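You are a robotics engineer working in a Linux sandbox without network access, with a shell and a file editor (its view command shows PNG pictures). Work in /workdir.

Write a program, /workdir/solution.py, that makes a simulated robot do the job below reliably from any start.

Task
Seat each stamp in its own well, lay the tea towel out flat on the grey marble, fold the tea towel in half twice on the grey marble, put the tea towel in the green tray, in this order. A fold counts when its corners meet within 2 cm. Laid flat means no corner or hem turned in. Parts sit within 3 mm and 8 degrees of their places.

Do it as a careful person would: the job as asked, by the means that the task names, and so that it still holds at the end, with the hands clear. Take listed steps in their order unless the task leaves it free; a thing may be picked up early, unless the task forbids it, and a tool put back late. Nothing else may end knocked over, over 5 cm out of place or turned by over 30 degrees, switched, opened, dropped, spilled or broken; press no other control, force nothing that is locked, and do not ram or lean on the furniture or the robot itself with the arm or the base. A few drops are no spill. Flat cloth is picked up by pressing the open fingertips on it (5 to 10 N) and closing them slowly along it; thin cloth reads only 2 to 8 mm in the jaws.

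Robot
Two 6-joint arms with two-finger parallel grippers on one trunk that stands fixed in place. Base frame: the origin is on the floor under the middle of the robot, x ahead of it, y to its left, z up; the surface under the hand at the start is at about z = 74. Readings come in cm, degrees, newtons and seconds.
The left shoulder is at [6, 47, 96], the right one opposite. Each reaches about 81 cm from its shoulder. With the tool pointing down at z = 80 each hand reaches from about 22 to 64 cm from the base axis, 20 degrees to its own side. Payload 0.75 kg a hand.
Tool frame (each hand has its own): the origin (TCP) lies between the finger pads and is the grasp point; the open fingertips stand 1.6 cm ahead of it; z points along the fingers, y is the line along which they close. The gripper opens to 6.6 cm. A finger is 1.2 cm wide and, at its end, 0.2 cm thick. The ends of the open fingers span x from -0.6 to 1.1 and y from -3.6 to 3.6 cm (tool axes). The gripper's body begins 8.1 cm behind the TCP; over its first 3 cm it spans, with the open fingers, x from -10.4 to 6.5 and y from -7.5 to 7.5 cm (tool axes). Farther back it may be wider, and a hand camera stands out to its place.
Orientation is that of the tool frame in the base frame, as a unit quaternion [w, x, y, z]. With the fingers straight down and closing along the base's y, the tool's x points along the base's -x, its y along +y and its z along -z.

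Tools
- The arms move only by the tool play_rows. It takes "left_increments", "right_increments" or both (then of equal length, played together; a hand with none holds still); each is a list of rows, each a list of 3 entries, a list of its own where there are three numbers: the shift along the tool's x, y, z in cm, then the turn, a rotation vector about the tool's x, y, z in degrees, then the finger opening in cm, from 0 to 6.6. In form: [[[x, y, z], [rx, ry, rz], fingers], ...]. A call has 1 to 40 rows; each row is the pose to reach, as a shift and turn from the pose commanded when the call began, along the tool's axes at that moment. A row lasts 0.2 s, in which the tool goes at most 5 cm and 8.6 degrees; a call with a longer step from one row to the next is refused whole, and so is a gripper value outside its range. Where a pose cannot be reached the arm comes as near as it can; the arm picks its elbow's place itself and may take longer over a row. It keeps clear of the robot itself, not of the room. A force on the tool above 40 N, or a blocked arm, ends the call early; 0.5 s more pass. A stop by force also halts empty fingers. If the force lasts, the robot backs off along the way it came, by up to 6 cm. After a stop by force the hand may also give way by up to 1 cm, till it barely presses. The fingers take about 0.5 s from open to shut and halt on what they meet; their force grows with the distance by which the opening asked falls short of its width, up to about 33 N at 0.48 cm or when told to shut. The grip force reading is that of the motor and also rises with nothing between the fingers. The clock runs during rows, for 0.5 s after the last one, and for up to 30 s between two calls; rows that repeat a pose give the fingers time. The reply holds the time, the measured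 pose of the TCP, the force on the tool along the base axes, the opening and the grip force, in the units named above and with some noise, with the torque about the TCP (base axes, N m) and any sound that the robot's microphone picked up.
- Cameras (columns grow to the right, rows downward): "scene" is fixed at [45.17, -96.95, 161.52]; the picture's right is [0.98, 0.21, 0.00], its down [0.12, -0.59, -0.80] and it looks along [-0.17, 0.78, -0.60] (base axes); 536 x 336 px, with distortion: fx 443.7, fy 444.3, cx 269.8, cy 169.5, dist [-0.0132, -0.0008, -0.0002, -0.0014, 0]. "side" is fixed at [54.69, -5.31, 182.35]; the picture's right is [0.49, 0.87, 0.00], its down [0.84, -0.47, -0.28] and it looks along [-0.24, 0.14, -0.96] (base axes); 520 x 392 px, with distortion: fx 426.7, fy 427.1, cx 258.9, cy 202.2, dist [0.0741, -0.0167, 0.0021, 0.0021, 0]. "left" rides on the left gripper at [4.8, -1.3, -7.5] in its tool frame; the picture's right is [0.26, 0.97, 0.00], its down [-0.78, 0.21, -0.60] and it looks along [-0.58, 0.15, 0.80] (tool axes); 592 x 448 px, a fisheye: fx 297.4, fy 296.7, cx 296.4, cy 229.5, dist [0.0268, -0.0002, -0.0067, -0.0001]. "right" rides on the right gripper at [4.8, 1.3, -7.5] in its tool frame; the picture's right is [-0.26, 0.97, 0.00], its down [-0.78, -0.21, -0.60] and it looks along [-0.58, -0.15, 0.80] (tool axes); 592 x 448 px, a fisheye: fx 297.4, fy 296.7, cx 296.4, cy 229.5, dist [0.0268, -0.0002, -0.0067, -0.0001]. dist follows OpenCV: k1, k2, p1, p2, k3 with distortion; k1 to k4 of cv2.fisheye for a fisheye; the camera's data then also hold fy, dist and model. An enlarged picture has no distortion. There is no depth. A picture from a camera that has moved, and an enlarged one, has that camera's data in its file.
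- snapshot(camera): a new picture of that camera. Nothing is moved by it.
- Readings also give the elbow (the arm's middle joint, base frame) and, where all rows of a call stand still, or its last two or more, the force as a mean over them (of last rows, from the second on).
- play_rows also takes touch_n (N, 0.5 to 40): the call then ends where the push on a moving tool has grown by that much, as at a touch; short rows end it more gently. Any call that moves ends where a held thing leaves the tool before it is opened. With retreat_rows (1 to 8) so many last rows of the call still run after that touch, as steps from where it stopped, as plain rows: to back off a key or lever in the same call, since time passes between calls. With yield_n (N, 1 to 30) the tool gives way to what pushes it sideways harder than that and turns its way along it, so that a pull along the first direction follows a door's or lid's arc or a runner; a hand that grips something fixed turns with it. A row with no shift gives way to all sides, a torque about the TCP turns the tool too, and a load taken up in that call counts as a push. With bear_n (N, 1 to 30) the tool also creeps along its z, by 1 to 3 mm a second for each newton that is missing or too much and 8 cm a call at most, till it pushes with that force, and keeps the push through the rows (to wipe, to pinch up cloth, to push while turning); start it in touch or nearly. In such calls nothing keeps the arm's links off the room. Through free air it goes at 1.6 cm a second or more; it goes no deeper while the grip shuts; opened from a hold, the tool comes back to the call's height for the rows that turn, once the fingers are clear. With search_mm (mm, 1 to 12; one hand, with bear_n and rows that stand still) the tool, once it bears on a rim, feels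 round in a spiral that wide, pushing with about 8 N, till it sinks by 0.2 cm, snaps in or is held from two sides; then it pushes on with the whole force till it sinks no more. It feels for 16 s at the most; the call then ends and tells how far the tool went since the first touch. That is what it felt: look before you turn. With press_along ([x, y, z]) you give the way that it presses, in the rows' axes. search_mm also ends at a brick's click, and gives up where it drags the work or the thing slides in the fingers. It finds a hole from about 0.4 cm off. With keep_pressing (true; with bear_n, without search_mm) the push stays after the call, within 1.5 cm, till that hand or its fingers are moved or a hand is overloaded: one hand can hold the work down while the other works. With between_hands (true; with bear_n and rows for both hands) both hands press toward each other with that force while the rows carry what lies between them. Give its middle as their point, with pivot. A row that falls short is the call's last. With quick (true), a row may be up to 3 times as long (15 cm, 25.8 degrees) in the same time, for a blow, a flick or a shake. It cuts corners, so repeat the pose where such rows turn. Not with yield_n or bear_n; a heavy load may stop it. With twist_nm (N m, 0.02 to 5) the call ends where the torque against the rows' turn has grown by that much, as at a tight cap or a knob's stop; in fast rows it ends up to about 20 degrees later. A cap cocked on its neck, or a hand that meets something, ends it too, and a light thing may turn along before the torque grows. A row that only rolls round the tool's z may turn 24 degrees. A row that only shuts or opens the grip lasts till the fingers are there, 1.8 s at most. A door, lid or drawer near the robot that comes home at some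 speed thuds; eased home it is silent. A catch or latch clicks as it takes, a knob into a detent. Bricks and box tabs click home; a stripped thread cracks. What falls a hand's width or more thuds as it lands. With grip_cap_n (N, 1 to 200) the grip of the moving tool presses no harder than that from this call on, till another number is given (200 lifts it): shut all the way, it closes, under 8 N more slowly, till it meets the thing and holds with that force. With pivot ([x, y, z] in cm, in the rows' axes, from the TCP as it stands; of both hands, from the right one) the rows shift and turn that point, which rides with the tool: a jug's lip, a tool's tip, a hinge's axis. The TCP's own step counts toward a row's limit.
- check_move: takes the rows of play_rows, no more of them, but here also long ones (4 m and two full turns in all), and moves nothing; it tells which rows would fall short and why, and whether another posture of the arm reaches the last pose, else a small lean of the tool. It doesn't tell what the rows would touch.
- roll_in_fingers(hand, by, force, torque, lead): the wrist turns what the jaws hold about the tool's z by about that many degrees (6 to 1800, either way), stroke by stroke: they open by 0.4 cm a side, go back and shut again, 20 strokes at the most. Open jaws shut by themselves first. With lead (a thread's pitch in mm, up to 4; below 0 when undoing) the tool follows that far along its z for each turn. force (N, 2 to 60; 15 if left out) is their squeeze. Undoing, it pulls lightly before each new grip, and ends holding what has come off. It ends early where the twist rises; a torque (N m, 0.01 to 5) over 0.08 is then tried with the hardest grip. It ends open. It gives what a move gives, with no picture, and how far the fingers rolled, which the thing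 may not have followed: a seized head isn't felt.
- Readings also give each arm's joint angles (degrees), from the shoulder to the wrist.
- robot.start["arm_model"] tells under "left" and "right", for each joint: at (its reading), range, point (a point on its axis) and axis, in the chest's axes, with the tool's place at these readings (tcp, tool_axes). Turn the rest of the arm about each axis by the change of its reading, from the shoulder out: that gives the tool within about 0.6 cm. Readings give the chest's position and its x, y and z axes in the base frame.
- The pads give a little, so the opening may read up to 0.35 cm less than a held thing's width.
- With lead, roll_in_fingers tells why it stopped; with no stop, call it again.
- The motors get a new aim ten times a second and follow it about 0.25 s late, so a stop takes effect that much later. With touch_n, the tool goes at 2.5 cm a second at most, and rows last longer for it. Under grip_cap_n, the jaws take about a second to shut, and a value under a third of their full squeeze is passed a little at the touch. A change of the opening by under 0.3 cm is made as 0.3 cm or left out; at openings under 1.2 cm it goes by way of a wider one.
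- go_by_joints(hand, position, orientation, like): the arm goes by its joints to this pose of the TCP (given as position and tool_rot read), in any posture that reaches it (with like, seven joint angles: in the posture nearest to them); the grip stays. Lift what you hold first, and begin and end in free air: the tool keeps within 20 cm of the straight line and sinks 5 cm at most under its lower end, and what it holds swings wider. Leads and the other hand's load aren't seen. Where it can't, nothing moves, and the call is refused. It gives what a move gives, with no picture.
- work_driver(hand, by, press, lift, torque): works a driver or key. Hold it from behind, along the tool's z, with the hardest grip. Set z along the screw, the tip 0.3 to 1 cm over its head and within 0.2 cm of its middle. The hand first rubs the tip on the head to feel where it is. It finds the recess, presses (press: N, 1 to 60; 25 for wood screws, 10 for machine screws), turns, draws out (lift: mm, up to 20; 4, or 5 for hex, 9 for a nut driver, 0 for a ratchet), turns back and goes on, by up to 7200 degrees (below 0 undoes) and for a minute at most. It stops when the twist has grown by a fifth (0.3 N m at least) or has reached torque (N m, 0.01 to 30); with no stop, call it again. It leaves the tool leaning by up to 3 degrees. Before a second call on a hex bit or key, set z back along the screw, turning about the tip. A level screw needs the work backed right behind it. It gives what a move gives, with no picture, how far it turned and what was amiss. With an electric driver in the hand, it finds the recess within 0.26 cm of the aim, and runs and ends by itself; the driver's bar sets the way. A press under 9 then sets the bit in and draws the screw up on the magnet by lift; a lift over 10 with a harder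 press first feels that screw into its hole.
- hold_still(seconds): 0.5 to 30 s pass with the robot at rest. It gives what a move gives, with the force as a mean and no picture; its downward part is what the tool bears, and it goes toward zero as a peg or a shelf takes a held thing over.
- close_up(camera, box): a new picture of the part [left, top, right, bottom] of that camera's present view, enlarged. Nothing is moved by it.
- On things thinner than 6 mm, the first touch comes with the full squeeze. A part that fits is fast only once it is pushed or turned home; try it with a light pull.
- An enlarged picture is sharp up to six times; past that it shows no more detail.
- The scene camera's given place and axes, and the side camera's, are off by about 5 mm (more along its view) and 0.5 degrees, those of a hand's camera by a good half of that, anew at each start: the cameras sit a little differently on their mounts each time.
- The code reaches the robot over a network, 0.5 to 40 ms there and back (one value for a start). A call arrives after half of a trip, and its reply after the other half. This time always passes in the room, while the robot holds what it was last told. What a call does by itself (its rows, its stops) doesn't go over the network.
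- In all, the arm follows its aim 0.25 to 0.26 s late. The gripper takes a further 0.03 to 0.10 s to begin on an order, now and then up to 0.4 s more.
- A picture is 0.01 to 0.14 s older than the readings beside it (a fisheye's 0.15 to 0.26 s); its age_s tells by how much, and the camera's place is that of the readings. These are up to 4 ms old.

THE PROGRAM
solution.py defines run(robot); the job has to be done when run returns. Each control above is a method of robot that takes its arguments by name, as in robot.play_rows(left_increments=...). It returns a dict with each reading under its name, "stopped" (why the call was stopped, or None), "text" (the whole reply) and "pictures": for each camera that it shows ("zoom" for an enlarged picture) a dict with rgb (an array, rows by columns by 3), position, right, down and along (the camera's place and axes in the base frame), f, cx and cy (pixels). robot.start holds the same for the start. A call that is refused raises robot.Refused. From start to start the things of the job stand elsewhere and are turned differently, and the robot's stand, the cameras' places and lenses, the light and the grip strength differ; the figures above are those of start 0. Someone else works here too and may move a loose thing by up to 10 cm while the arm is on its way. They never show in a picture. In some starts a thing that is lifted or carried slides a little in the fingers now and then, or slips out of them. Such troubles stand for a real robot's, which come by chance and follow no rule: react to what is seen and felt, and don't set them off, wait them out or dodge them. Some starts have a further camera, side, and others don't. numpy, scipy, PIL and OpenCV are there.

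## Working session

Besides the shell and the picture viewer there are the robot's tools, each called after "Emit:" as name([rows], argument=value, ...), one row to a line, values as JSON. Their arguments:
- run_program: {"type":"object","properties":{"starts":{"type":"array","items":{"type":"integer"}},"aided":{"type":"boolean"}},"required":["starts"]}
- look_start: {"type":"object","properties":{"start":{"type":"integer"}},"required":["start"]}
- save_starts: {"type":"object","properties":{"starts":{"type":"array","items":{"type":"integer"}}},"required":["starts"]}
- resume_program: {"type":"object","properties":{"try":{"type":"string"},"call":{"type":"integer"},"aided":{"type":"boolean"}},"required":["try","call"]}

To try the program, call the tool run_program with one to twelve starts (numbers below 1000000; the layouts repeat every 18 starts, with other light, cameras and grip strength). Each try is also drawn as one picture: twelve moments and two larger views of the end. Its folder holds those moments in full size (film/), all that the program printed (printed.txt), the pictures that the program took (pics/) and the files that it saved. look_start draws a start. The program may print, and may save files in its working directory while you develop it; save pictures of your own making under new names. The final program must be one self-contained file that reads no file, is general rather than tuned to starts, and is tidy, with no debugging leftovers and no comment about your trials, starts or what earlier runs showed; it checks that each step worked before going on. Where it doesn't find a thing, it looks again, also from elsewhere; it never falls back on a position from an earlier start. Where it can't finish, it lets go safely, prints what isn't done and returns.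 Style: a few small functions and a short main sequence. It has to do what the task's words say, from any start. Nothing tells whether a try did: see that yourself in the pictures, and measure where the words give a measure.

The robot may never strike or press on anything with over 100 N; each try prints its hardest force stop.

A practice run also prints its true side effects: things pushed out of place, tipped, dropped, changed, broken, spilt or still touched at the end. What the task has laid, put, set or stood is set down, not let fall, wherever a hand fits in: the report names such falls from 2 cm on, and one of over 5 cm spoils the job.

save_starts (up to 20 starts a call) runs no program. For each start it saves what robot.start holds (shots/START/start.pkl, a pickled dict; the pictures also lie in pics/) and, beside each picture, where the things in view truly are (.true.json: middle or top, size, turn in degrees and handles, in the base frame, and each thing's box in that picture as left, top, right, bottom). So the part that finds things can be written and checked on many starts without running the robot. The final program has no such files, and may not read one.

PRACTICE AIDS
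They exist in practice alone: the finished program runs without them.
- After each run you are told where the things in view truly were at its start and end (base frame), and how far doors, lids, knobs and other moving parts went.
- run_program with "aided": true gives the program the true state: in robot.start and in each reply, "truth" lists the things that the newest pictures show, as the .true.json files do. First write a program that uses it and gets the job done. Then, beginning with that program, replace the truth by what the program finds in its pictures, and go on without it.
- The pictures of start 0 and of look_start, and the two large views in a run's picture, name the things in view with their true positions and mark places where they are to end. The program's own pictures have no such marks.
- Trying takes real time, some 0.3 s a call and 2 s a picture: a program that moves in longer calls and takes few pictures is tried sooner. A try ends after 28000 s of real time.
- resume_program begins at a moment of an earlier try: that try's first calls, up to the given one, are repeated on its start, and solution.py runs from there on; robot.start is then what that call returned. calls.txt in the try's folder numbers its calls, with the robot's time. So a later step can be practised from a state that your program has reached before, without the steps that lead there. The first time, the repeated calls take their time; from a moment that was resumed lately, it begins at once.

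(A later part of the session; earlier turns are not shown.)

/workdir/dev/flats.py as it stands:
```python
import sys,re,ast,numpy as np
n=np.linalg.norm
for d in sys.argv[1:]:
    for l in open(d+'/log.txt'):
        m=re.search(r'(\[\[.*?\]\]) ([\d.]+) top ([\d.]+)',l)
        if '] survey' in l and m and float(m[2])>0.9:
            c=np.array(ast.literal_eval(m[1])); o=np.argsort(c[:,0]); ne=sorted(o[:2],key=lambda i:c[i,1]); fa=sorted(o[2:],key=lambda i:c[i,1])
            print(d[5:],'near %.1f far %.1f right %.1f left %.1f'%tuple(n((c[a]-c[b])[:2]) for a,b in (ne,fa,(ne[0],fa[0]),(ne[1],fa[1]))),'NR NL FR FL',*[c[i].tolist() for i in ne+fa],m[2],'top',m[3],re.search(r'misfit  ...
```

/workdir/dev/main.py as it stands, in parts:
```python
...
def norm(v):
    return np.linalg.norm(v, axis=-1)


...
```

```bash
cd /workdir; cat dev/src/c_stamps.py; cat dev/brief.py dev/uv.py
```

```text
def colour_spots(picture):
    """Name and place of each patch that has a stamp's colour and about its size."""
    eye = picture["position"]
    points = grid(eye - 35, eye + 35, RIM, 5)
    label = tints(redraw(picture, points))
    spots = []
    for index, name in enumerate(STAMPS):
        parts, count = ndimage.label(ndimage.binary_opening(label == index, np.ones((3, 3))))
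        for part in range(1, count + 1):
            patch = points[parts == part]
            if 2.5 < len(patch) / 25 < 30 and np.ptp(patch, axis=0).max() < 9 and norm(patch.mean(0) - eye) < 1.7 * (eye[2] - RIM):
                spots.append((name, patch.mean(0)))
    return spots


def holder_among(spots):
    """The pose of the holder that puts most wells at spots of their colours; None unless five are."""
    best, most = None, 4.0
    for (one, here), (two, there) in itertools.combinations(spots, 2):
        if one != two:
            turn = bearing(there - here) - bearing(np.subtract(STAMPS[two][2], STAMPS[one][2]))
            holder = np.r_[here - rz(turn).apply(at(STAMPS[one][2], 0)), wrap(turn), 0, 0]
            score = sum(max(0, 1 - (norm(place - well_place(holder, name)) / 2) ** 2) for name, place in spots)
            if score > most:
                best, most = holder, score
    return best


def around(point, reach, height=STAMP_HEIGHT):
    return point[:3] + list(itertools.product((-reach, reach), (-reach, reach), (0, height)))


# ---------------------------------------------------------------- seating the stamps

STAMP_HAND = "right"
GRASP_HEIGHT = 3.3
CARRY_HEIGHT = WELL_FLOOR + STAMP_HEIGHT + 0.9


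def view_from_above(arms, hand, point, height, spin=0, near=None):
    """A picture in which the point shows clear of the fingers; enlarged to what is near it, if that is given."""
    yaw = heading(hand, point) + spin
    place = at(point[:2] + 1.5 * way(yaw), height)
    turn = upright(hand, place, yaw)
    if norm(arms.goal(hand)[0] - place) > 25:
        arms.jump(hand, place, turn)
    else:
        arms.follow({hand: [(at(arms.goal(hand)[0], max(arms.goal(hand)[0][2], 84)), None, None), (place, turn, None)]})
    return arms.look(hand, near)


def measure_holder(arms, holder, empty):
    """Pose of the holder from a close look at its empty wells; None if it is not about there."""
    picture = view_from_above(arms, STAMP_HAND, holder, 93, 0, around(holder, 10, 0))
    for _ in range(3):
        holder, fit = see_wells(picture, holder, empty, (2, 2, 0.02, 10, 0.01, 0.01))
    return holder if fit > 0.5 else None


def find_holder(arms, empty, last=None):
    """Pose of the holder: where it last was, or else sought along the worktop."""
    holder = None if last is None else measure_holder(arms, last, empty)
    for y in (-22, -8, -36, 6):
        if holder is None:
            rough = holder_among(colour_spots(view_from_above(arms, STAMP_HAND, vec(43, y), 99, 60)))
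            holder = None if rough is None else measure_holder(arms, rough, empty)
    if holder is None:
        raise Trouble("the stamp holder was not found")
    return holder


def loose_stamps(arms, holder, wanted):
    """Rough places of the stamps on and about the board, from as many views as it takes to see the wanted one."""
    board, places = holder[:3] - [13, 0, 0], {}
    for offset, spin in (((0, 0), 0), ((0, -7), 60), ((4, 10), -30), ((12, 0), 0), ((0, -14), 0), ((-3, 16), 0)):
        spots = colour_spots(view_from_above(arms, STAMP_HAND, board[:2] + offset, 99, spin))
        for name, place in sorted(spots, key=lambda spot: norm(spot[1] - board)):
            if norm(place - well_place(holder, name)) > 2.5 and np.abs(place - board).max() < 21:
                places.setdefault(name, place)
        if wanted in places:
            break
    return places


def measure_stamp(arms, name, place):
    """Pose of a standing stamp from a close look."""
    for _ in range(2):
        guess = vec(*place[:2], BOARD, 0, 0, 0)
        picture = view_from_above(arms, STAMP_HAND, place, 85.5, 0, around(guess, 4))
        place, fit = see_stamp(picture, name, guess, (3, 3, 1, 30, 1, 1), any_turn=True)
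        if fit > 0.5 and norm((place - guess)[:2]) < 1.5:
            if abs(place[2] - BOARD) < 0.45 and norm(place[4:]) < 4:
                place = see_stamp(picture, name, vec(*place[:2], BOARD, place[3], 0, 0), (1, 1, 0.01, 10, 0.01, 0.01))[0]
            return place
        if fit < 0.3:
            break
    raise Trouble(f"the {name} stamp was not seen standing where it was expected")


def grasp_turn(name, stamp, holder):
    """How to take the stamp so that the hand also reaches the well with the stamp lined up."""
    well, period = well_place(holder, name), STAMPS[name][1]
    twist = wrap(holder[3] - stamp[3], period)
    twists = (0, 30, -30) if period == 1 else (twist, twist - np.sign(twist) * period)
    for lean, spin, twist in itertools.product((0, 10, 15, 20, 25, 30), (0, 25, -25, 50, -50), twists):
        placing = tool(heading(STAMP_HAND, well) + spin, lean)
        taking = rz(-twist) * placing
        poses = [(at(place, z), turn) for place, turn in ((stamp, taking), (well, placing)) for z in (78, 85)]
        if all(room(STAMP_HAND, *pose) > 6 and inverse(STAMP_HAND, *pose)[4] > 15 for pose in poses):
            return taking, twist
    raise Trouble(f"the {name} stamp is out of reach")


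def take_stamp(arms, name, stamp, turn):
    """Grip the knob and lift the stamp clear of the others; gives the tool's pose at the grip."""
    hand, knob = STAMP_HAND, stamp[:3] + [0, 0, GRASP_HEIGHT]
    arms.follow({hand: [(knob + [0, 0, 5], turn, 3.8), (knob + [0, 0, 3.2], None, None)]})
    if not arms.sink(hand, knob):
        raise Trouble(f"the fingers met something over the {name} stamp")
    arms.fingers(hand, 3.0, 2.4, 0, 0)
    grasp = arms.pose(hand)
    if abs(arms.gap(hand) - 2 * KNOB) > 0.5 or not arms.move(hand, at(knob, CARRY_HEIGHT + GRASP_HEIGHT), step=1.5):
        raise Trouble(f"the {name} stamp did not stay in the fingers")
    return grasp


def ridden(pose, old, new):
    """Pose of a thing after the tool that holds it has gone from one pose to another."""
    turn = new[1] * old[1].inv()
    whole = turn * Rot.from_rotvec(np.radians([pose[4], pose[5], 0])) * rz(pose[3])
    up = whole.apply([0, 0, 1])
    tilt = np.arccos(np.clip(up[2], -1, 1)) * unit([-up[1], up[0], 0])
    spin = bearing((Rot.from_rotvec(-tilt) * whole).apply([1, 0, 0]))
    return np.r_[new[0] + turn.apply(pose[:3] - old[0]), spin, np.degrees(tilt[:2])]


def tool_for(pose, held, point, spin):
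    """Pose of the tool that stands a thing, seen at a pose with the tool at held, upright at a point."""
    turn = rz(spin) * Rot.from_rotvec(-np.radians([pose[4], pose[5], 0]))
    return point + turn.apply(held[0] - pose[:3]), turn * held[1]


def inspect_held(arms, name, stamp, held, twist, well):
    """Carry the stamp to where it hides its well from the camera, and see how it sits in the fingers."""
    hand = STAMP_HAND
    point, turn = tool_for(stamp, held, at(well, CARRY_HEIGHT), twist)
    sight = carried(arms.camera(hand), arms.pose(hand), (point, turn))["position"] - at(well, CARRY_HEIGHT)
    point = point + at(sight, 0) * (CARRY_HEIGHT - WELL_FLOOR) / sight[2]
    arms.follow({hand: [(at(arms.goal(hand)[0], point[2]), None, None), (point, turn, None)]}, step=2)
    arms.wait()
    guess, held = ridden(stamp, held, arms.pose(hand)), arms.pose(hand)
    if arms.gap(hand) < KNOB:
        raise Trouble(f"the {name} stamp slipped out of the fingers")
    return (*see_stamp(arms.look(hand, around(guess, 3.2)), name, guess, (1, 1, 0.2, 10, 0.5, 0.5), fingers=held), held)


def press_home(arms, seat, turn):
    """Lower the held stamp until the tool is at seat. False if it meets something above that."""
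    hand, hover = STAMP_HAND, seat + [0, 0, RIM - WELL_FLOOR + 0.35]
    arms.move(hand, seat + [0, 0, 4.5], turn)
    if arms.sink(hand, hover) and arms.lower_onto(hand, hover, turn):
        arms.shift(hand, seat - hover - [0, 0, 0.25], step=0.3)
    return arms.pose(hand)[0][2] < seat[2] + 0.45 and arms.gap(hand) > KNOB


def let_go_stamp(arms):
    arms.fingers(STAMP_HAND, 2.4, 3.2, 3.2)
    arms.shift(STAMP_HAND, vec(0, 0, 5), step=1.5)
    arms.fingers(STAMP_HAND, OPEN)


def seat_stamp(arms, name, stamp, holder, spare):
    """Put a stamp into its well; if it will not go in, stand it at the spare place."""
    hand, well = STAMP_HAND, well_place(holder, name)
    turn, twist = grasp_turn(name, stamp, holder)
    taken = held = take_stamp(arms, name, stamp, turn)
    for _ in range(2):
        stamp, fit, held = inspect_held(arms, name, stamp, held, twist, well)
        twist = wrap(holder[3] - stamp[3], STAMPS[name][1])
        if fit > 0.5 and press_home(arms, *tool_for(stamp, held, at(well, WELL_FLOOR), twist)):
            return let_go_stamp(arms)
    point = at(spare, BOARD + GRASP_HEIGHT)
    arms.follow({hand: [(at(arms.goal(hand)[0], held[0][2]), None, None), (at(point, held[0][2]), taken[1], None),
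                        (point + [0, 0, 3], None, None)]})
    arms.sink(hand, point - [0, 0, 0.3])
    raise Trouble(f"the {name} stamp did not go into its well")


def is_seated(arms, name, holder):
    guess = np.r_[at(well_place(holder, name), WELL_FLOOR), holder[3:]]
    picture = view_from_above(arms, STAMP_HAND, guess, 86, 0, around(guess, 3.5))
    stamp, fit = see_stamp(picture, name, guess, (1, 1, 1, 10, 1, 1), sunk=True)
    return fit > 0.5 and norm((stamp - guess)[:2]) < 0.45 and stamp[2] < WELL_FLOOR + 0.5 and norm(stamp[4:]) < 6


def seat_stamps(arms):
    """Seat every stamp; gives the names of those that are not."""
    todo, places, first, holder = list(STAMPS), {}, {}, None
    for name in list(STAMPS) * 4:
        if name not in todo:
            continue
        holder = find_holder(arms, todo, holder)
        try:
            if name not in places:
                places = {**places, **loose_stamps(arms, holder, name)}
            stamp = measure_stamp(arms, name, places.pop(name, well_place(holder, name)))
            seat_stamp(arms, name, stamp, holder, first.setdefault(name, stamp))
            if is_seated(arms, name, holder):
                todo.remove(name)
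        except Trouble as trouble:
            print(f"{trouble}; looking again")
            let_go_stamp(arms)
            holder = None
    return todo
"""condensed log: python3 dev/brief.py runs/052_start3 ..."""
import sys,re,ast,numpy as np
for d in sys.argv[1:]:
    out=[]
    for l in open(d+'/log.txt'):
        l=l.strip(); m=re.match(r'\[(\d+)s(/\d+)?\] (\w+)(.*)',l)
        cs=re.search(r'(\[\[.*?\]\]) ([\d.]+) top ([\d.]+)',l)
        if not m:
            if l.startswith(('CHECK','site','VARIANT')): continue
            out.append('\n  !'+l[:110]+'\n '); continue
        t,_,n,r=m.groups()
        if 'raised' in r: continue
        if n=='pinch':
            g=re.search(r'(\w+) spot \[(.*?)\].*lean (\d+) w ([\d.]+) gap ([\d.]+) roll \S+ ?(nearest (c\d) ([\d.]+))?',r); out.append(f"{g[1][0].upper()}:{g[7]}@{g[8]}/w{g[4]}/l{g[3]}")
        elif n=='lift': out.append(('ok' if 'True' in r else 'MISS')+re.search(r'\[[\d., ]+\]',r)[0]+';')
        elif n=='take_corner': out.append('none;' if 'None' in r else r.split('(')[-1].replace('np.float64(','').replace(')','').replace(' ','')+';')
        elif n=='trail': out.append('trail')
        elif n=='take_long_edge': out.append('EDGE'+r)
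        elif n in('slide','tug','pull_off_tray'): out.append(n)
        elif n=='see_folded': out.append(f"\n  {t}s FOLDED "+r[r.index('sides'):r.index('[[')]+r[r.index('MAX'):] if 'MAX' in r else r)
        elif n=='stretch': out.append('span'+r.split()[0]+';')
        elif n=='survey': out.append(f"\n  {t}s SURVEY {cs[2] if cs else ''} mis"+re.search(r'misfit ([\d.]+ [\d.]+)',r)[1]+' z'+(str([round(c[2]-74.1,1) for c in ast.literal_eval(cs[1])]).replace(' ','') if cs else '')+' |')
        elif n=='see_packet': out.append(f"\n  {t}s PACKET "+r[r.index('misfit'):][:170])
    print(d,' '.join(out),'END',t,_)
"""fold error parts: python3 dev/uv.py runs/077_start*
fold 1: e = bottom minus top length, s = bottom minus top sideways (+y), at the right / left end
fold 2: d = inner excess bottom/top, m = bottom minus top half length, h = bottom minus top half toward the hems, e' = inner minus outer toward the hems"""
import sys,re,ast,numpy as np
def cs(l):
    m=re.search(r'\[\[.*?\]\]',l); return m and np.array(ast.literal_eval(m[0]))
def mx(c): return np.linalg.norm(c[:,None]-c,axis=-1).max()
for d in sys.argv[1:]:
    L=open(d+'/log.txt').read().split('\n'); out=d[5:].replace('_start','/'); n=0; flat=None; slid=''
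    for l in L:
        if '] survey' in l and cs(l) is not None: flat=cs(l); n=0
        if '] slide' in l: slid='S'
        c=cs(l)
        if c is None: continue
        if '] see_folded' in l and mx(c)>20:
            if n: out+=' (again)'; continue
            n=1; face=np.sign(np.cross(flat[1,:2]-flat[0,:2],flat[2,:2]-flat[1,:2])); hem=np.sign(flat[0,1]-flat[1,1])
            w=c[0,:2]-c[3,:2]+c[1,:2]-c[2,:2]; rightward=abs(w[0])>abs(w[1])
            top=[0,3] if (hem>0) else [1,2]; bot=[1,2] if hem>0 else [0,3]
            w=w/np.linalg.norm(w)
            if rightward: w*=np.sign(w[0]); u=np.array([-w[1],w[0]])
            else: w*=np.sign(w[1]); u=np.array([-w[1],w[0]])
            k=np.argsort(c[top,:2]@w); top=[top[i] for i in k]; bot=[bot[i] for i in k]
            D=(c[bot]-c[top])[:,:2]
            out+=f" f{face:+.0f} h{hem:+.0f} {'R' if rightward else 'O'}{slid:1s} e {D[0]@u:+.1f} {D[1]@u:+.1f} s {D[0]@w:+.1f} {D[1]@w:+.1f} z {c[bot[0],2]-74.1:.1f}/{c[top[0],2]-74.1:.1f} {c[bot[1],2]-74.1:.1f}/{c[top[1],2]-74.1:.1f}"
        elif n and ('] see_folded' in l or l.strip().startswith('end')):
            end=l.strip().startswith('end')
            u=np.array([0,-1.]) if end else np.array([-1.,0]); v=(np.array([1.,0]) if end else np.array([0,-1.]))*(-1 if rightward else 1)
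            b,t=(0,1) if not rightward else (1,0)
            ob,ib,it,ot=(c[i,:2] for i in (top[b],bot[b],bot[t],top[t]))
            out+=f" | {'tray' if end else 'F2'} d {(ib-ob)@u:+.1f} {(it-ot)@u:+.1f} m {(ob+ib-it-ot)@u/2:+.1f} h {(ob+ib-it-ot)@v/2:+.1f} e' {(ib-ob)@v:+.1f} {(it-ot)@v:+.1f} MAX {mx(c[:,:2]):.1f}/{mx(c):.1f}"
    if n: print(out)
```

```bash
cd /workdir; cat runs/078*/log.txt | cut -c1-260 | head -60; cat solution.py | head -50
```

```text
5 20 ["right hand would fall short: row 1 (row 1: the arm would meet the robot's body; short by 1.5 cm and 0.0 degrees; no clear posture reaches the last pos", False, False, False, False, False, False]
5 28 ["right hand would fall short: row 1 (row 1: the arm would meet the robot's body; short by 3.2 cm and 1.0 degrees; no clear posture reaches the last pos", True, False, False, False, False, False]
5 36 ["right hand would fall short: row 1 (row 1: the arm would meet the robot's body; short by 4.2 cm and 1.0 degrees; no clear posture reaches the last pos", True, True, False, False, False, False]
5 44 ["right hand would fall short: row 1 (row 1: the arm would meet the robot's body; short by 4.9 cm and 1.0 degrees; no clear posture reaches the last pos", True, True, True, True, True, False]
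20 20 [True, False, False, False, False, False, False]
20 28 [True, True, False, False, False, False, False]
20 36 [True, True, True, False, False, False, False]
20 44 [True, True, True, True, True, False, False]
35 20 [True, False, False, False, False, False, False]
35 28 [True, True, False, False, False, False, False]
35 36 [True, True, True, False, False, False, False]
35 44 [True, True, True, True, False, False, False]
[24.3s/36s] above left at [46.54  3.91 76.56] off [-0.11 -0.09  0.11] F[4.5, -4.5, 3.0] gap 6.6 q[47 66 37  0 77 47] right at [28.09  3.81 76.27] off [ 0.07 -0.19 -0.2 ] F[-2.4, -3.4, 5.0] gap 6.6 q[69 53 63 -9 61 74]
time: 26.4
left_position: [46.53, 3.92, 75.74]
left_tool_rot: [0.001, 0.005, 1.0, 0.0]
left_force: [-20.9, 23.0, 14.6]
left_mean force: [-11.49, 12.98, 11.31]
left_torque: [-0.4, 0.11, -0.26]
left_finger_gap: 6.47
left_grasp_force: 0.1
left_joint angles: [46.8, 66.5, 0.0, 36.5, 0.0, 76.9, 46.2]
left_elbow: [26.5, 25.19, 102.5]
right_position: [28.19, 4.13, 75.57]
right_tool_rot: [0.072, 0.003, 0.997, 0.003]
right_force: [-9.9, -19.5, 15.8]
right_mean force: [-5.89, -11.47, 10.85]
right_torque: [-0.31, 0.02, -0.02]
right_finger_gap: 6.6
right_grasp_force: 0.0
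right_joint angles: [69.2, 53.9, 0.0, 62.9, -8.6, 60.2, 73.6]
right_elbow: [15.81, -21.11, 108.91]
left joints allow a turn about the tool's z of: [220.0, -120.0]
right joints allow a turn about the tool's z of: [100.0, -140.0]
chest position: [-0.06, -0.0, 96.02]
chest axes: [[1.0, 0.0, 0.0005], [0.0, 1.0, 0.0], [-0.0005, 0.0, 1.0]]
[26.4s/40s] pressed left at [46.53  3.92 75.74] off [0. 0. 0.] F[-20.9, 23.0, 14.6] gap 6.47 q[47 67 36  0 77 46] right at [28.19  4.13 75.57] off [0. 0. 0.] F[-9.9, -19.5, 15.8] gap 6.6 q[69 54 63 -9 60 74]
time: 28.5
left_position: [46.54, 3.91, 75.74]
left_tool_rot: [0.001, 0.005, 1.0, 0.0]
left_force: [-1.5, 2.9, 13.4]
left_mean force: [-2.22, 3.51, 14.09]
left_torque: [-0.21, 0.27, -0.26]
left_finger_gap: 6.47
left_grasp_force: 0.1
left_joint angles: [46.8, 66.6, 0.0, 36.5, 0.0, 76.9, 46.1]
left_elbow: [26.5, 25.19, 102.5]
right_position: [28.19, 4.13, 75.57]
right_tool_rot: [0.072, 0.003, 0.997, 0.003]
right_force: [-4.7, -5.9, 13.7]
right_mean force: [-5.34, -7.9, 14.75]
right_torque: [-0.42, 0.12, -0.07]
right_finger_gap: 6.6
right_grasp_force: 0.1
right_joint angles: [69.2, 53.9, 0.0, 62.8, -8.6, 60.2, 73.6]
right_elbow: [15.79, -21.11, 108.8]
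left joints allow a turn about the tool's z of: [220.0, -120.0]
right joints allow a turn about the tool's z of: [100.0, -140.0]
chest position: [-0.06, 0.01, 96.02]
chest axes: [[1.0, 0.0, 0.0006], [0.0, 1.0, -0.0001], [-0.0006, 0.0001, 1.0]]
import sys; sys.path.insert(0,'/workdir/dev')
from dbg import *
def rows_to(a,hand,p,R):
    o,ax=forward(hand,a.sent[hand]); return [ax.inv().apply(p-o).tolist(),np.degrees((ax.inv()*R).as_rotvec()).tolist(),3.4]
def run(robot):
    a,cp=begin(robot)
    a.park('left')
    for yaw in (5,20,35):
        for lean in (20,28,36,44):
            a.jump('right',*leaned(vec(34,8,80),yaw,lean,yaw)[:2]); res=[]
            for x in (26,27,28,29,30,31,32):
                p,R,_=leaned(vec(x,8,73.9),yaw,lean,yaw)
                t=robot.check_move(right_increments=[rows_to(a,'right',p,R)])['text']
                res.append(t.split('\n')[0][:150] if x==26 and yaw==5 else ('short' in t or 'body' in t))
            print(yaw,lean,res)
    for h,x,l in (('right',28,8),('left',46.4,0)):
        a.jump(h,*leaned(vec(x,4,84),0,l,0)[:2]); a.follow({h:[leaned(vec(x,4,74.8),0,l,0)]},step=1)
    show(a,'above',*HANDS)
    for k in range(2):
        try:
            a.send({h:[np.r_[a.sent[h],6.4]]*8 for h in HANDS},bear_n=10,press_along=[0,0,1]); print(LAST[0]['text'])
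        except robot.Refused as e: print('refused',e)
        show(a,'pressed',*HANDS)
    a.wait(1); show(a,'waited',*HANDS)
    a.send({h:[np.r_[a.sent[h],g] for g in (4,2,0,0)] for h in HANDS},bear_n=10,press_along=[0,0,1]); show(a,'closed',*HANDS)
    a.follow({h:[(a.goal(h)[0]+[0,0,4],None,6.4)] for h in HANDS}); [a.recover_aim(h) for h in HANDS]
    for z in (74.6,74,73.6,73.2,72.8,72.4):
        a.follow({h:[leaned(vec(x,4,z),0,l,0)] for h,x,l in (('right',28,8),('left',46.4,0))},step=0.5); a.wait(); show(a,f'z {z}',*HANDS)
    a.follow({h:[(a.goal(h)[0]+[0,0,8],None,6.4)] for h in HANDS})
```

```bash
cd /workdir; python3 dev/uv.py runs/076_start* runs/077_start*; python3 dev/flats.py runs/077_start* | head -30; cat dev/mock.py | head -80
```

```text
076/57 f+1 h+1 OS e -0.5 +0.2 s -0.0 +0.6 z 0.8/1.2 0.0/0.3 | F2 d +2.0 +1.5 m -1.2 h +2.4 e' -1.7 -0.8 MAX 4.8/4.8 | tray d +1.7 +1.7 m -1.1 h +2.3 e' -1.3 -0.4 MAX 4.3/4.3
076/59 f+1 h+1 OS e -0.6 -0.2 s -0.3 +0.5 z 0.7/0.4 0.0/0.1 | F2 d -8.9 +1.1 m -9.6 h -1.6 e' -12.1 -5.2 MAX 16.9/16.9 | tray d +5.5 +11.7 m -2.5 h +0.9 e' -11.9 -12.3 MAX 17.1/17.1
076/61 f+1 h+1 OS e -0.7 -0.1 s +0.0 -0.1 z 1.2/1.4 0.0/0.5 | F2 d +0.8 +0.2 m +1.6 h -1.8 e' -0.7 -0.2 MAX 3.0/3.1 | tray d +0.8 +0.3 m +1.9 h -1.6 e' -0.6 -0.1 MAX 3.1/3.1
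076/63 f-1 h-1 OS e -1.4 -0.5 s -1.1 -1.0 z 0.0/0.3 0.0/0.0 | F2 d +3.6 -0.1 m +0.6 h -1.1 e' -1.9 -1.2 MAX 4.1/4.1 | tray d +3.7 +0.7 m +1.4 h -0.6 e' -1.1 -1.1 MAX 4.0/4.0
076/66 f-1 h-1 OS e -0.2 -0.3 s -0.8 +0.4 z 0.4/0.7 0.0/0.2 | F2 d +2.1 +1.7 m -0.3 h +0.4 e' -0.6 -1.5 MAX 2.7/2.7 | tray d +1.4 +1.8 m +0.3 h +0.4 e' -0.5 -1.3 MAX 2.2/2.2
077/75 f+1 h+1 OS e -0.2 -0.0 s -0.0 +0.9 z 0.8/1.2 0.0/0.4 (again) | F2 d +1.1 +1.4 m -0.1 h -0.4 e' -0.9 -1.1 MAX 1.8/2.0 | tray d +0.7 +1.3 m +0.2 h -0.4 e' -0.9 -1.1 MAX 1.8/2.0
077/76 f+1 h+1 OS e -0.3 +0.1 s -0.1 +0.4 z 1.0/1.1 0.0/0.3 (again) | F2 d +1.3 +0.6 m +0.8 h -0.7 e' -1.2 -0.1 MAX 2.2/2.3 | tray d +1.1 +0.7 m +0.9 h -0.6 e' -1.3 +0.0 MAX 2.2/2.3
077/78 f+1 h+1 OS e -0.8 -0.0 s -0.3 +0.3 z 0.6/0.1 0.1/0.2 | F2 d +1.3 +0.5 m -0.8 h +1.5 e' -0.5 +0.1 MAX 2.4/2.4 | tray d +1.2 +0.7 m -0.4 h +1.4 e' -0.5 +0.1 MAX 2.1/2.1
077/81 f-1 h+1 OS e -2.4 -0.1 s -1.8 -1.6 z 0.5/0.0 0.0/0.7 | F2 d +3.9 -1.6 m -1.4 h +1.2 e' -1.7 +0.3 MAX 4.7/4.9 | tray d +3.6 -1.5 m -0.7 h +1.4 e' -1.9 +0.0 MAX 4.1/4.3
077/82 f-1 h+1 OS e -1.3 -0.3 s -2.0 -2.1 z 0.7/0.0 0.0/0.7 | F2 d +3.9 -1.7 m -0.3 h -0.7 e' -1.8 -0.3 MAX 4.3/4.3 | tray d +3.6 -1.6 m +0.4 h -0.9 e' -1.6 -0.4 MAX 3.9/3.9
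077/86 f+1 h+1 OS e -1.3 +0.2 s -0.5 -0.6 z 1.3/0.5 0.3/0.4 | F2 d +1.8 +0.1 m -0.2 h -0.6 e' -1.5 +0.3 MAX 2.3/2.3 | tray d +1.5 +0.2 m +0.3 h -0.5 e' -1.5 +0.2 MAX 2.1/2.1
077/89 f+1 h+1 RS e -1.2 -0.3 s -0.7 -0.2 z 0.0/0.0 0.0/0.1 | F2 d +0.6 +1.7 m +1.5 h -2.0 e' -0.3 -1.8 MAX 4.0/4.0 | tray d +0.4 +2.0 m +1.7 h -2.2 e' -0.6 -2.3 MAX 4.7/4.7
077_start72 near 41.8 far 42.3 right 29.7 left 30.6 NR NL FR FL [24.1, -8.0, 76.6] [26.1, 33.8, 74.7] [53.7, -10.4, 74.6] [56.6, 31.8, 74.2] 0.93 top 77.4 misfit 1.54
077_start74 near 43.1 far 43.7 right 30.7 left 30.2 NR NL FR FL [26.4, 0.4, 74.4] [26.5, 43.5, 74.1] [57.1, -0.4, 74.1] [56.7, 43.3, 74.1] 0.96 top 75.9 misfit 0.85
077_start75 near 43.4 far 44.3 right 30.5 left 30.1 NR NL FR FL [26.5, -8.3, 74.2] [26.2, 35.1, 75.4] [57.0, -9.2, 74.1] [56.3, 35.1, 74.2] 0.97 top 75.4 misfit 0.98
077_start75 near 43.3 far 43.8 right 30.8 left 30.4 NR NL FR FL [27.4, -10.4, 74.2] [24.2, 32.8, 74.9] [58.2, -9.2, 74.1] [54.6, 34.5, 74.2] 0.98 top 75.2 misfit 8.4
077_start76 near 43.2 far 44.3 right 30.4 left 28.0 NR NL FR FL [26.6, -8.0, 74.3] [26.2, 35.2, 74.8] [57.0, -7.6, 74.2] [54.2, 36.6, 74.1] 0.96 top 76.2 misfit 0.97
077_start76 near 43.6 far 43.6 right 30.3 left 30.1 NR NL FR FL [27.9, -10.4, 74.3] [23.2, 32.9, 75.1] [58.1, -7.5, 74.2] [53.2, 35.8, 74.1] 0.97 top 75.2 misfit 1.13
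077_start78 near 42.6 far 44.2 right 30.6 left 31.0 NR NL FR FL [26.3, -8.2, 74.1] [26.2, 34.4, 74.1] [56.8, -10.0, 74.2] [57.2, 34.2, 74.1] 0.97 top 75.5 misfit 1.25
077_start78 near 42.9 far 43.7 right 30.7 left 31.0 NR NL FR FL [27.5, -10.4, 74.1] [24.5, 32.4, 74.1] [58.2, -9.9, 74.1] [55.5, 33.7, 74.1] 0.97 top 75.2 misfit 0.68
077_start80 near 43.2 far 44.3 right 27.8 left 30.7 NR NL FR FL [27.9, -18.5, 74.1] [26.1, 24.7, 74.3] [55.6, -20.2, 75.0] [56.8, 24.1, 74.1] 0.97 top 76.5 misfit 1.73
077_start81 near 43.0 far 43.8 right 29.9 left 30.7 NR NL FR FL [26.0, -7.8, 74.3] [25.9, 35.2, 74.1] [55.9, -8.1, 75.3] [56.6, 35.7, 75.2] 0.97 top 75.4 misfit 0.79
077_start81 near 42.6 far 43.5 right 30.2 left 30.6 NR NL FR FL [27.1, -10.4, 74.3] [23.8, 32.1, 74.1] [57.2, -8.3, 75.4] [54.3, 35.1, 75.1] 0.96 top 75.4 misfit 9.05
077_start82 near 43.4 far 44.3 right 30.2 left 29.6 NR NL FR FL [26.8, -8.4, 74.3] [25.9, 35.0, 74.1] [57.0, -7.5, 74.1] [55.4, 36.8, 75.3] 0.95 top 75.3 misfit 0.59
077_start82 near 43.2 far 44.0 right 30.2 left 30.1 NR NL FR FL [27.8, -10.4, 74.2] [23.8, 32.6, 74.1] [57.9, -7.5, 74.1] [53.7, 36.3, 75.2] 0.95 top 75.3 misfit 0.73
077_start86 near 42.8 far 44.2 right 30.5 left 30.6 NR NL FR FL [26.3, -7.9, 74.1] [26.5, 34.9, 74.4] [56.8, -9.3, 74.1] [57.1, 34.9, 74.1] 0.98 top 75.1 misfit 0.87
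077_start86 near 42.6 far 43.6 right 30.7 left 30.8 NR NL FR FL [27.4, -10.4, 74.1] [24.0, 32.1, 74.2] [58.1, -9.4, 74.1] [54.7, 34.1, 74.1] 0.98 top 75.0 misfit 6.11
077_start89 near 42.8 far 44.1 right 30.9 left 30.7 NR NL FR FL [24.7, -7.6, 74.1] [25.2, 35.2, 74.1] [55.6, -8.9, 74.4] [55.9, 35.2, 74.1] 0.98 top 75.3 misfit 1.15
077_start89 near 42.9 far 43.6 right 30.7 left 30.8 NR NL FR FL [26.4, -10.4, 74.1] [22.6, 32.3, 74.1] [57.1, -9.0, 74.4] [53.3, 34.4, 74.1] 0.97 top 75.0 misfit 7.19
"""kinematic dry run of the cloth motions"""
import sys; sys.path.insert(0,'/workdir/dev')
import main,pickle
from main import *
np.set_printoptions(precision=1,suppress=True,linewidth=200)
def keepout(h,p):
    z=p[2]
    need=np.interp(z,[76,80,83,86],[25.3,24.2,22.6,12])
    if h=='left' and p[1]>=36: need=max(need,np.interp(z,[80,86,89,95],[27,22,20,12]))
    return need-p[0]
class Mock(Arms):
    def __init__(s):
        s.grip={h:OPEN for h in HANDS}; s.aim={}; s.sent={}; s.error={h:np.zeros(12) for h in HANDS}; s.sense={h:np.zeros(6) for h in HANDS}; s.read={}; s.moving=False; s.rows=0
        for h in HANDS: p=vec(26,-58*SIGN[h],104); s.aim[h]=s.sent[h]=inverse(h,p,upright(h,p))
    def joints(s,h): return s.aim[h]
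    def motor_pose(s,h): return forward(h,s.sent[h])
    def gap(s,h): return max(s.grip[h],0.3)
    def command(s,h,q,b): return q
    def forget_aim(s,h): pass
    def recover_aim(s,h): pass
    def wait(s,*a): pass
    def check(s,rows):
        who=[f.f_code.co_name for f in (sys._getframe(k) for k in range(2,6) if k<len(__import__('inspect').stack())) if f.f_code.co_name not in('follow','carry','move','shift','<module>','<genexpr>')][:2]
        for h,R in rows.items():
            Q=np.vstack([s.sent[h],np.array(R)[:,:6]]); rm=np.minimum(Q-LIMITS[:,0],LIMITS[:,1]-Q); P=[forward(h,q) for q in Q]
            k,j=np.unravel_index(rm.argmin(),rm.shape)
            if rm.min()<2: print('   LIMIT',who,h,'joint',j+1,round(rm.min(),1),P[k][0])
            ko=[keepout(h,p) for p,_ in P]
            if max(ko)>0: print('   KEEPOUT',who,h,round(max(ko),1),P[np.argmax(ko)][0])
            if len(R)>1 and np.abs(np.diff(Q,axis=0)).max()>40: k=np.abs(np.diff(Q,axis=0)).max(1).argmax(); print('   FLIP',who,h,Q[k],Q[k+1],P[k][0])
            o=OTHER[h]; PO=[forward(o,q) for q in np.array(rows[o])[:,:6]] if o in rows else [forward(o,s.sent[o])]*len(R)
            d=min(norm((p-R_.apply([0,0,10]))-(po-Ro.apply([0,0,10]))) for (p,R_),(po,Ro) in zip(P[1:],PO))
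            if d<19 and h=='left': print('   NEAR',who,round(d,1))
            lean=max(np.degrees(np.arccos(min(1,-R_.apply([0,0,1])[2]))) for _,R_ in P)
            if lean>78: print('   lean',who,h,round(lean))
    def send(s,rows,**k):
        s.check(rows); s.rows+=max(map(len,rows.values()))
        for h in rows: s.sent[h],s.grip[h]=rows[h][-1][:6],rows[h][-1][6]
        return True
    def jump(s,h,p,R):
        q=inverse(h,p,R); s.sent[h]=q; s.check({h:[np.r_[q,0]]}); s.aim[h]=q; return True
    def look(s,*a): return None
def site_for(yc,turn=0):
    s=Site.__new__(Site); s.marble=vec(41,yc); s.tray=vec(40,yc+32.5); s.tray_turn=turn; s.edge=20; s.low=yc-25; s.middle=yc-1.7; return s
class FakeTowel:
    def __init__(s,mid,size,ang=0,cs=()): s.mid,s.size,s.ang,s.cs=mid,vec(*size),ang,cs; s.places=s.outline=box(mid,s.size/2)[:,:2]
    def corners(s): return list(s.cs)
    def frame(s,f=90): return s.mid,s.size,way(f),way(f-90)
    def white_hem(s,c): return 1
    def hem_end(s): return 1
    def white_stripe(s,p,a): return p
    def stripe_way(s,p,r,w=0): return unit(r)
    def end_of(s,p,o): return p+o*(np.max((s.places-p)@o))
    def quadrilateral(s,f=90):
        a,c=way(f)*s.size.max()/2,way(f-90)*s.size.min()/2; return np.array([s.mid+a+c,s.mid-a+c,s.mid-a-c,s.mid+a-c])
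def C(p,ang,sense): return Corner(0.9,vec(*p),way(ang),way(ang+90*sense),sense)
NEXT=[]
def take_corner(arms,site,hand,near,reach,suits=lambda c:True,grip=long_hem_grip):
    c=NEXT.pop(0)
    if c is None: view_from_above(arms,hand,near,89+reach/2); return None
    view_from_above(arms,hand,near,89+reach/2); g=reach_for(site,hand,*grip(c,3.4))
    if not g or not suits(c): print('   NOGRIP',hand,c.place,bool(g),near); NEXT.insert(0,c); return None
    pinch(arms,hand,*g,3.4); lift(arms,hand); return c
main.take_corner=take_corner
main.overlook=lambda a,h,pts,yaw=0:a.jump(h,at(pts.mean(0)-[12,0,0],105),upright(h,at(pts.mean(0)-[12,0,0],105),15*SIGN[h]+yaw))
def take_tip(a,s,near):
    view_from_above(a,'right',near,95); p=vec(32,near[1]+1); pinch(a,'right',*reach_for(s,'right',p,heading('right',p)),3.4,7,0.3); lift(a,'right')
main.take_tip=take_tip
def take_fold(a,s,t,h,n):
    p=vec(38,s.marble[1]+18) if h=='left' else vec(41,11); g=reach_for(s,h,p,heading(h,p))
    a.jump(h,*tips_at(h,at(p,88))[:2]); pinch(a,h,*g,5.5,10,1.4); return lift(a,h)
main.take_fold=take_fold
if __name__=='__main__':
  for yc in (15,25,5):
    print('yc',yc); a=Mock(); s=site_for(yc); low=s.low; lane=np.clip(low+3,-8,-2)
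    A=C((40.5,yc-9-3*(yc==5)),35,1); B=C((31,low+13),58,-1)
    main.Towel=lambda *k:FakeTowel(vec(40,yc),(20,36),cs=[B])
    NEXT[:]=[A,B]; a=Mock()
    try: open_further(a,s,FakeTowel(vec(40,yc+1),(4,30),cs=[A])); print('  left over',len(NEXT))
    except Trouble as e: print('TROUBLE',e)/workdir/dev/uv.py:17: DeprecationWarning: Arrays of 2-dimensional vectors are deprecated. Use arrays of 3-dimensional vectors instead. (deprecated in NumPy 2.0)
  n=1; face=np.sign(np.cross(flat[1,:2]-flat[0,:2],flat[2,:2]-flat[1,:2])); hem=np.sign(flat[0,1]-flat[1,1])
```

```bash
cd /workdir; cat > dev/shear.py <<'E'
import sys,re,ast,numpy as np
def cs(l):
    m=re.search(r'\[\[.*?\]\]',l); return m and np.array(ast.literal_eval(m[0]))
def cr(a,b): return a[0]*b[1]-a[1]*b[0]
for d in sys.argv[1:]:
    prev=''
    for l in open(d+'/log.txt'):
        if '] slide' in l or '] tug' in l: prev='slid'
        if '] let_go' in l: prev='laid'
        if '] survey' in l and cs(l) is not None and prev=='laid':
            c=cs(l); o=float(re.search(r'\]\] ([\d.]+) top',l)[1])
            if o<0.9: continue
            face=np.sign(cr(c[1]-c[0],c[2]-c[1])); hem=np.sign(c[0,1]-c[1,1])
            k=np.argsort(c[:,0]); N=k[:2][np.argsort(c[k[:2],1])]; F=k[2:][np.argsort(c[k[2:],1])]
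            al=(c[N[1]]-c[N[0]]+c[F[1]]-c[F[0]])[:2]; al/=np.linalg.norm(al)
            print(d[5:],f'face {face:+.0f} hem {hem:+.0f} NL=c{N[1]} shear R {(c[F[0]]-c[N[0]])[:2]@al:+.1f} L {(c[F[1]]-c[N[1]])[:2]@al:+.1f} near x {c[N,0]} z {(c[:,2]-74.1).round(1)} open {o}')
E
python3 dev/shear.py runs/07[3-7]_start*
```

```text
073_start10 face -1 hem +1 NL=c3 shear R -0.6 L +0.2 near x [27.2 26.4] z [0.5 0.  0.  0. ] open 0.98
073_start11 face +1 hem +1 NL=c0 shear R -1.4 L +0.6 near x [26.  25.7] z [0.8 0.  0.  0. ] open 0.98
073_start16 face +1 hem +1 NL=c0 shear R -1.2 L -0.6 near x [26.9 26.5] z [0.  0.1 0.2 0. ] open 0.98
073_start17 face +1 hem +1 NL=c0 shear R +0.5 L +2.0 near x [26.8 26.5] z [0.8 0.  0.  0.1] open 0.93
073_start17 face +1 hem +1 NL=c0 shear R +1.4 L +2.0 near x [26.9 24.9] z [0.1 0.1 0.  0.1] open 0.96
073_start3 face +1 hem +1 NL=c0 shear R -1.2 L -0.1 near x [26.5 27. ] z [1.5 0.  0.  0. ] open 0.98
073_start3 face +1 hem +1 NL=c0 shear R -0.3 L +0.5 near x [26.5 27.9] z [1.  0.  0.1 0. ] open 0.96
073_start4 face +1 hem +1 NL=c0 shear R -1.3 L -0.1 near x [26.6 26.4] z [0.3 0.  0.5 0. ] open 0.97
073_start8 face +1 hem +1 NL=c0 shear R -3.1 L -5.9 near x [27.1 26. ] z [0.  0.  0.1 0. ] open 0.96
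073_start8 face +1 hem +1 NL=c0 shear R -2.5 L -6.0 near x [26.7 26.8] z [0.1 0.  0.  0. ] open 0.98
076_start54 face +1 hem +1 NL=c0 shear R -2.2 L +0.2 near x [23.6 26.1] z [0.  2.9 1.4 0. ] open 0.93
076_start55 face +1 hem +1 NL=c0 shear R -0.4 L -0.5 near x [26.2 26. ] z [0.2 0.  0.  0.1] open 0.92
076_start57 face +1 hem +1 NL=c0 shear R -1.6 L -0.7 near x [27.1 26.5] z [0.8 0.  0.9 0. ] open 0.97
076_start59 face +1 hem +1 NL=c0 shear R -0.6 L -0.5 near x [25.6 26. ] z [0.6 0.  0.  0. ] open 0.97
076_start61 face +1 hem +1 NL=c0 shear R -1.1 L +0.2 near x [26.7 26.9] z [0.8 0.  0.7 0. ] open 0.97
076_start62 face -1 hem -1 NL=c1 shear R -1.4 L +0.4 near x [26.9 25.8] z [1.7 0.7 0.  0.5] open 0.98
076_start63 face -1 hem -1 NL=c1 shear R -1.1 L -0.1 near x [26.7 26. ] z [2.1 0.5 0.  0.7] open 0.95
076_start64 face -1 hem -1 NL=c1 shear R +1.1 L +2.2 near x [26.4 26.7] z [0.2 1.1 0.  0. ] open 0.93
076_start66 face -1 hem -1 NL=c1 shear R -0.3 L +0.5 near x [26.4 26.6] z [0.3 1.5 0.2 0.2] open 0.97
077_start72 face +1 hem +1 NL=c0 shear R -0.7 L -0.2 near x [24.1 26.1] z [0.6 2.5 0.5 0.1] open 0.93
077_start74 face +1 hem +1 NL=c0 shear R -0.9 L -0.3 near x [26.4 26.5] z [0.  0.3 0.  0. ] open 0.96
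077_start75 face +1 hem +1 NL=c0 shear R -1.2 L -0.3 near x [26.5 26.2] z [1.3 0.1 0.  0.1] open 0.97
077_start76 face +1 hem +1 NL=c0 shear R -0.7 L +0.4 near x [26.6 26.2] z [0.7 0.2 0.1 0. ] open 0.96
077_start78 face +1 hem +1 NL=c0 shear R -1.7 L -0.1 near x [26.3 26.2] z [0.  0.  0.1 0. ] open 0.97
077_start80 face +1 hem +1 NL=c0 shear R -1.9 L -0.8 near x [27.9 26.1] z [0.2 0.  0.9 0. ] open 0.97
077_start81 face -1 hem +1 NL=c3 shear R -0.1 L +0.7 near x [26.  25.9] z [1.1 1.2 0.2 0. ] open 0.97
077_start82 face -1 hem +1 NL=c3 shear R +0.0 L +1.0 near x [26.8 25.9] z [1.2 0.  0.2 0. ] open 0.95
077_start86 face +1 hem +1 NL=c0 shear R -1.2 L +0.2 near x [26.3 26.5] z [0.3 0.  0.  0. ] open 0.98
077_start89 face +1 hem +1 NL=c0 shear R -1.0 L +0.3 near x [24.7 25.2] z [0.  0.  0.3 0. ] open 0.98
```

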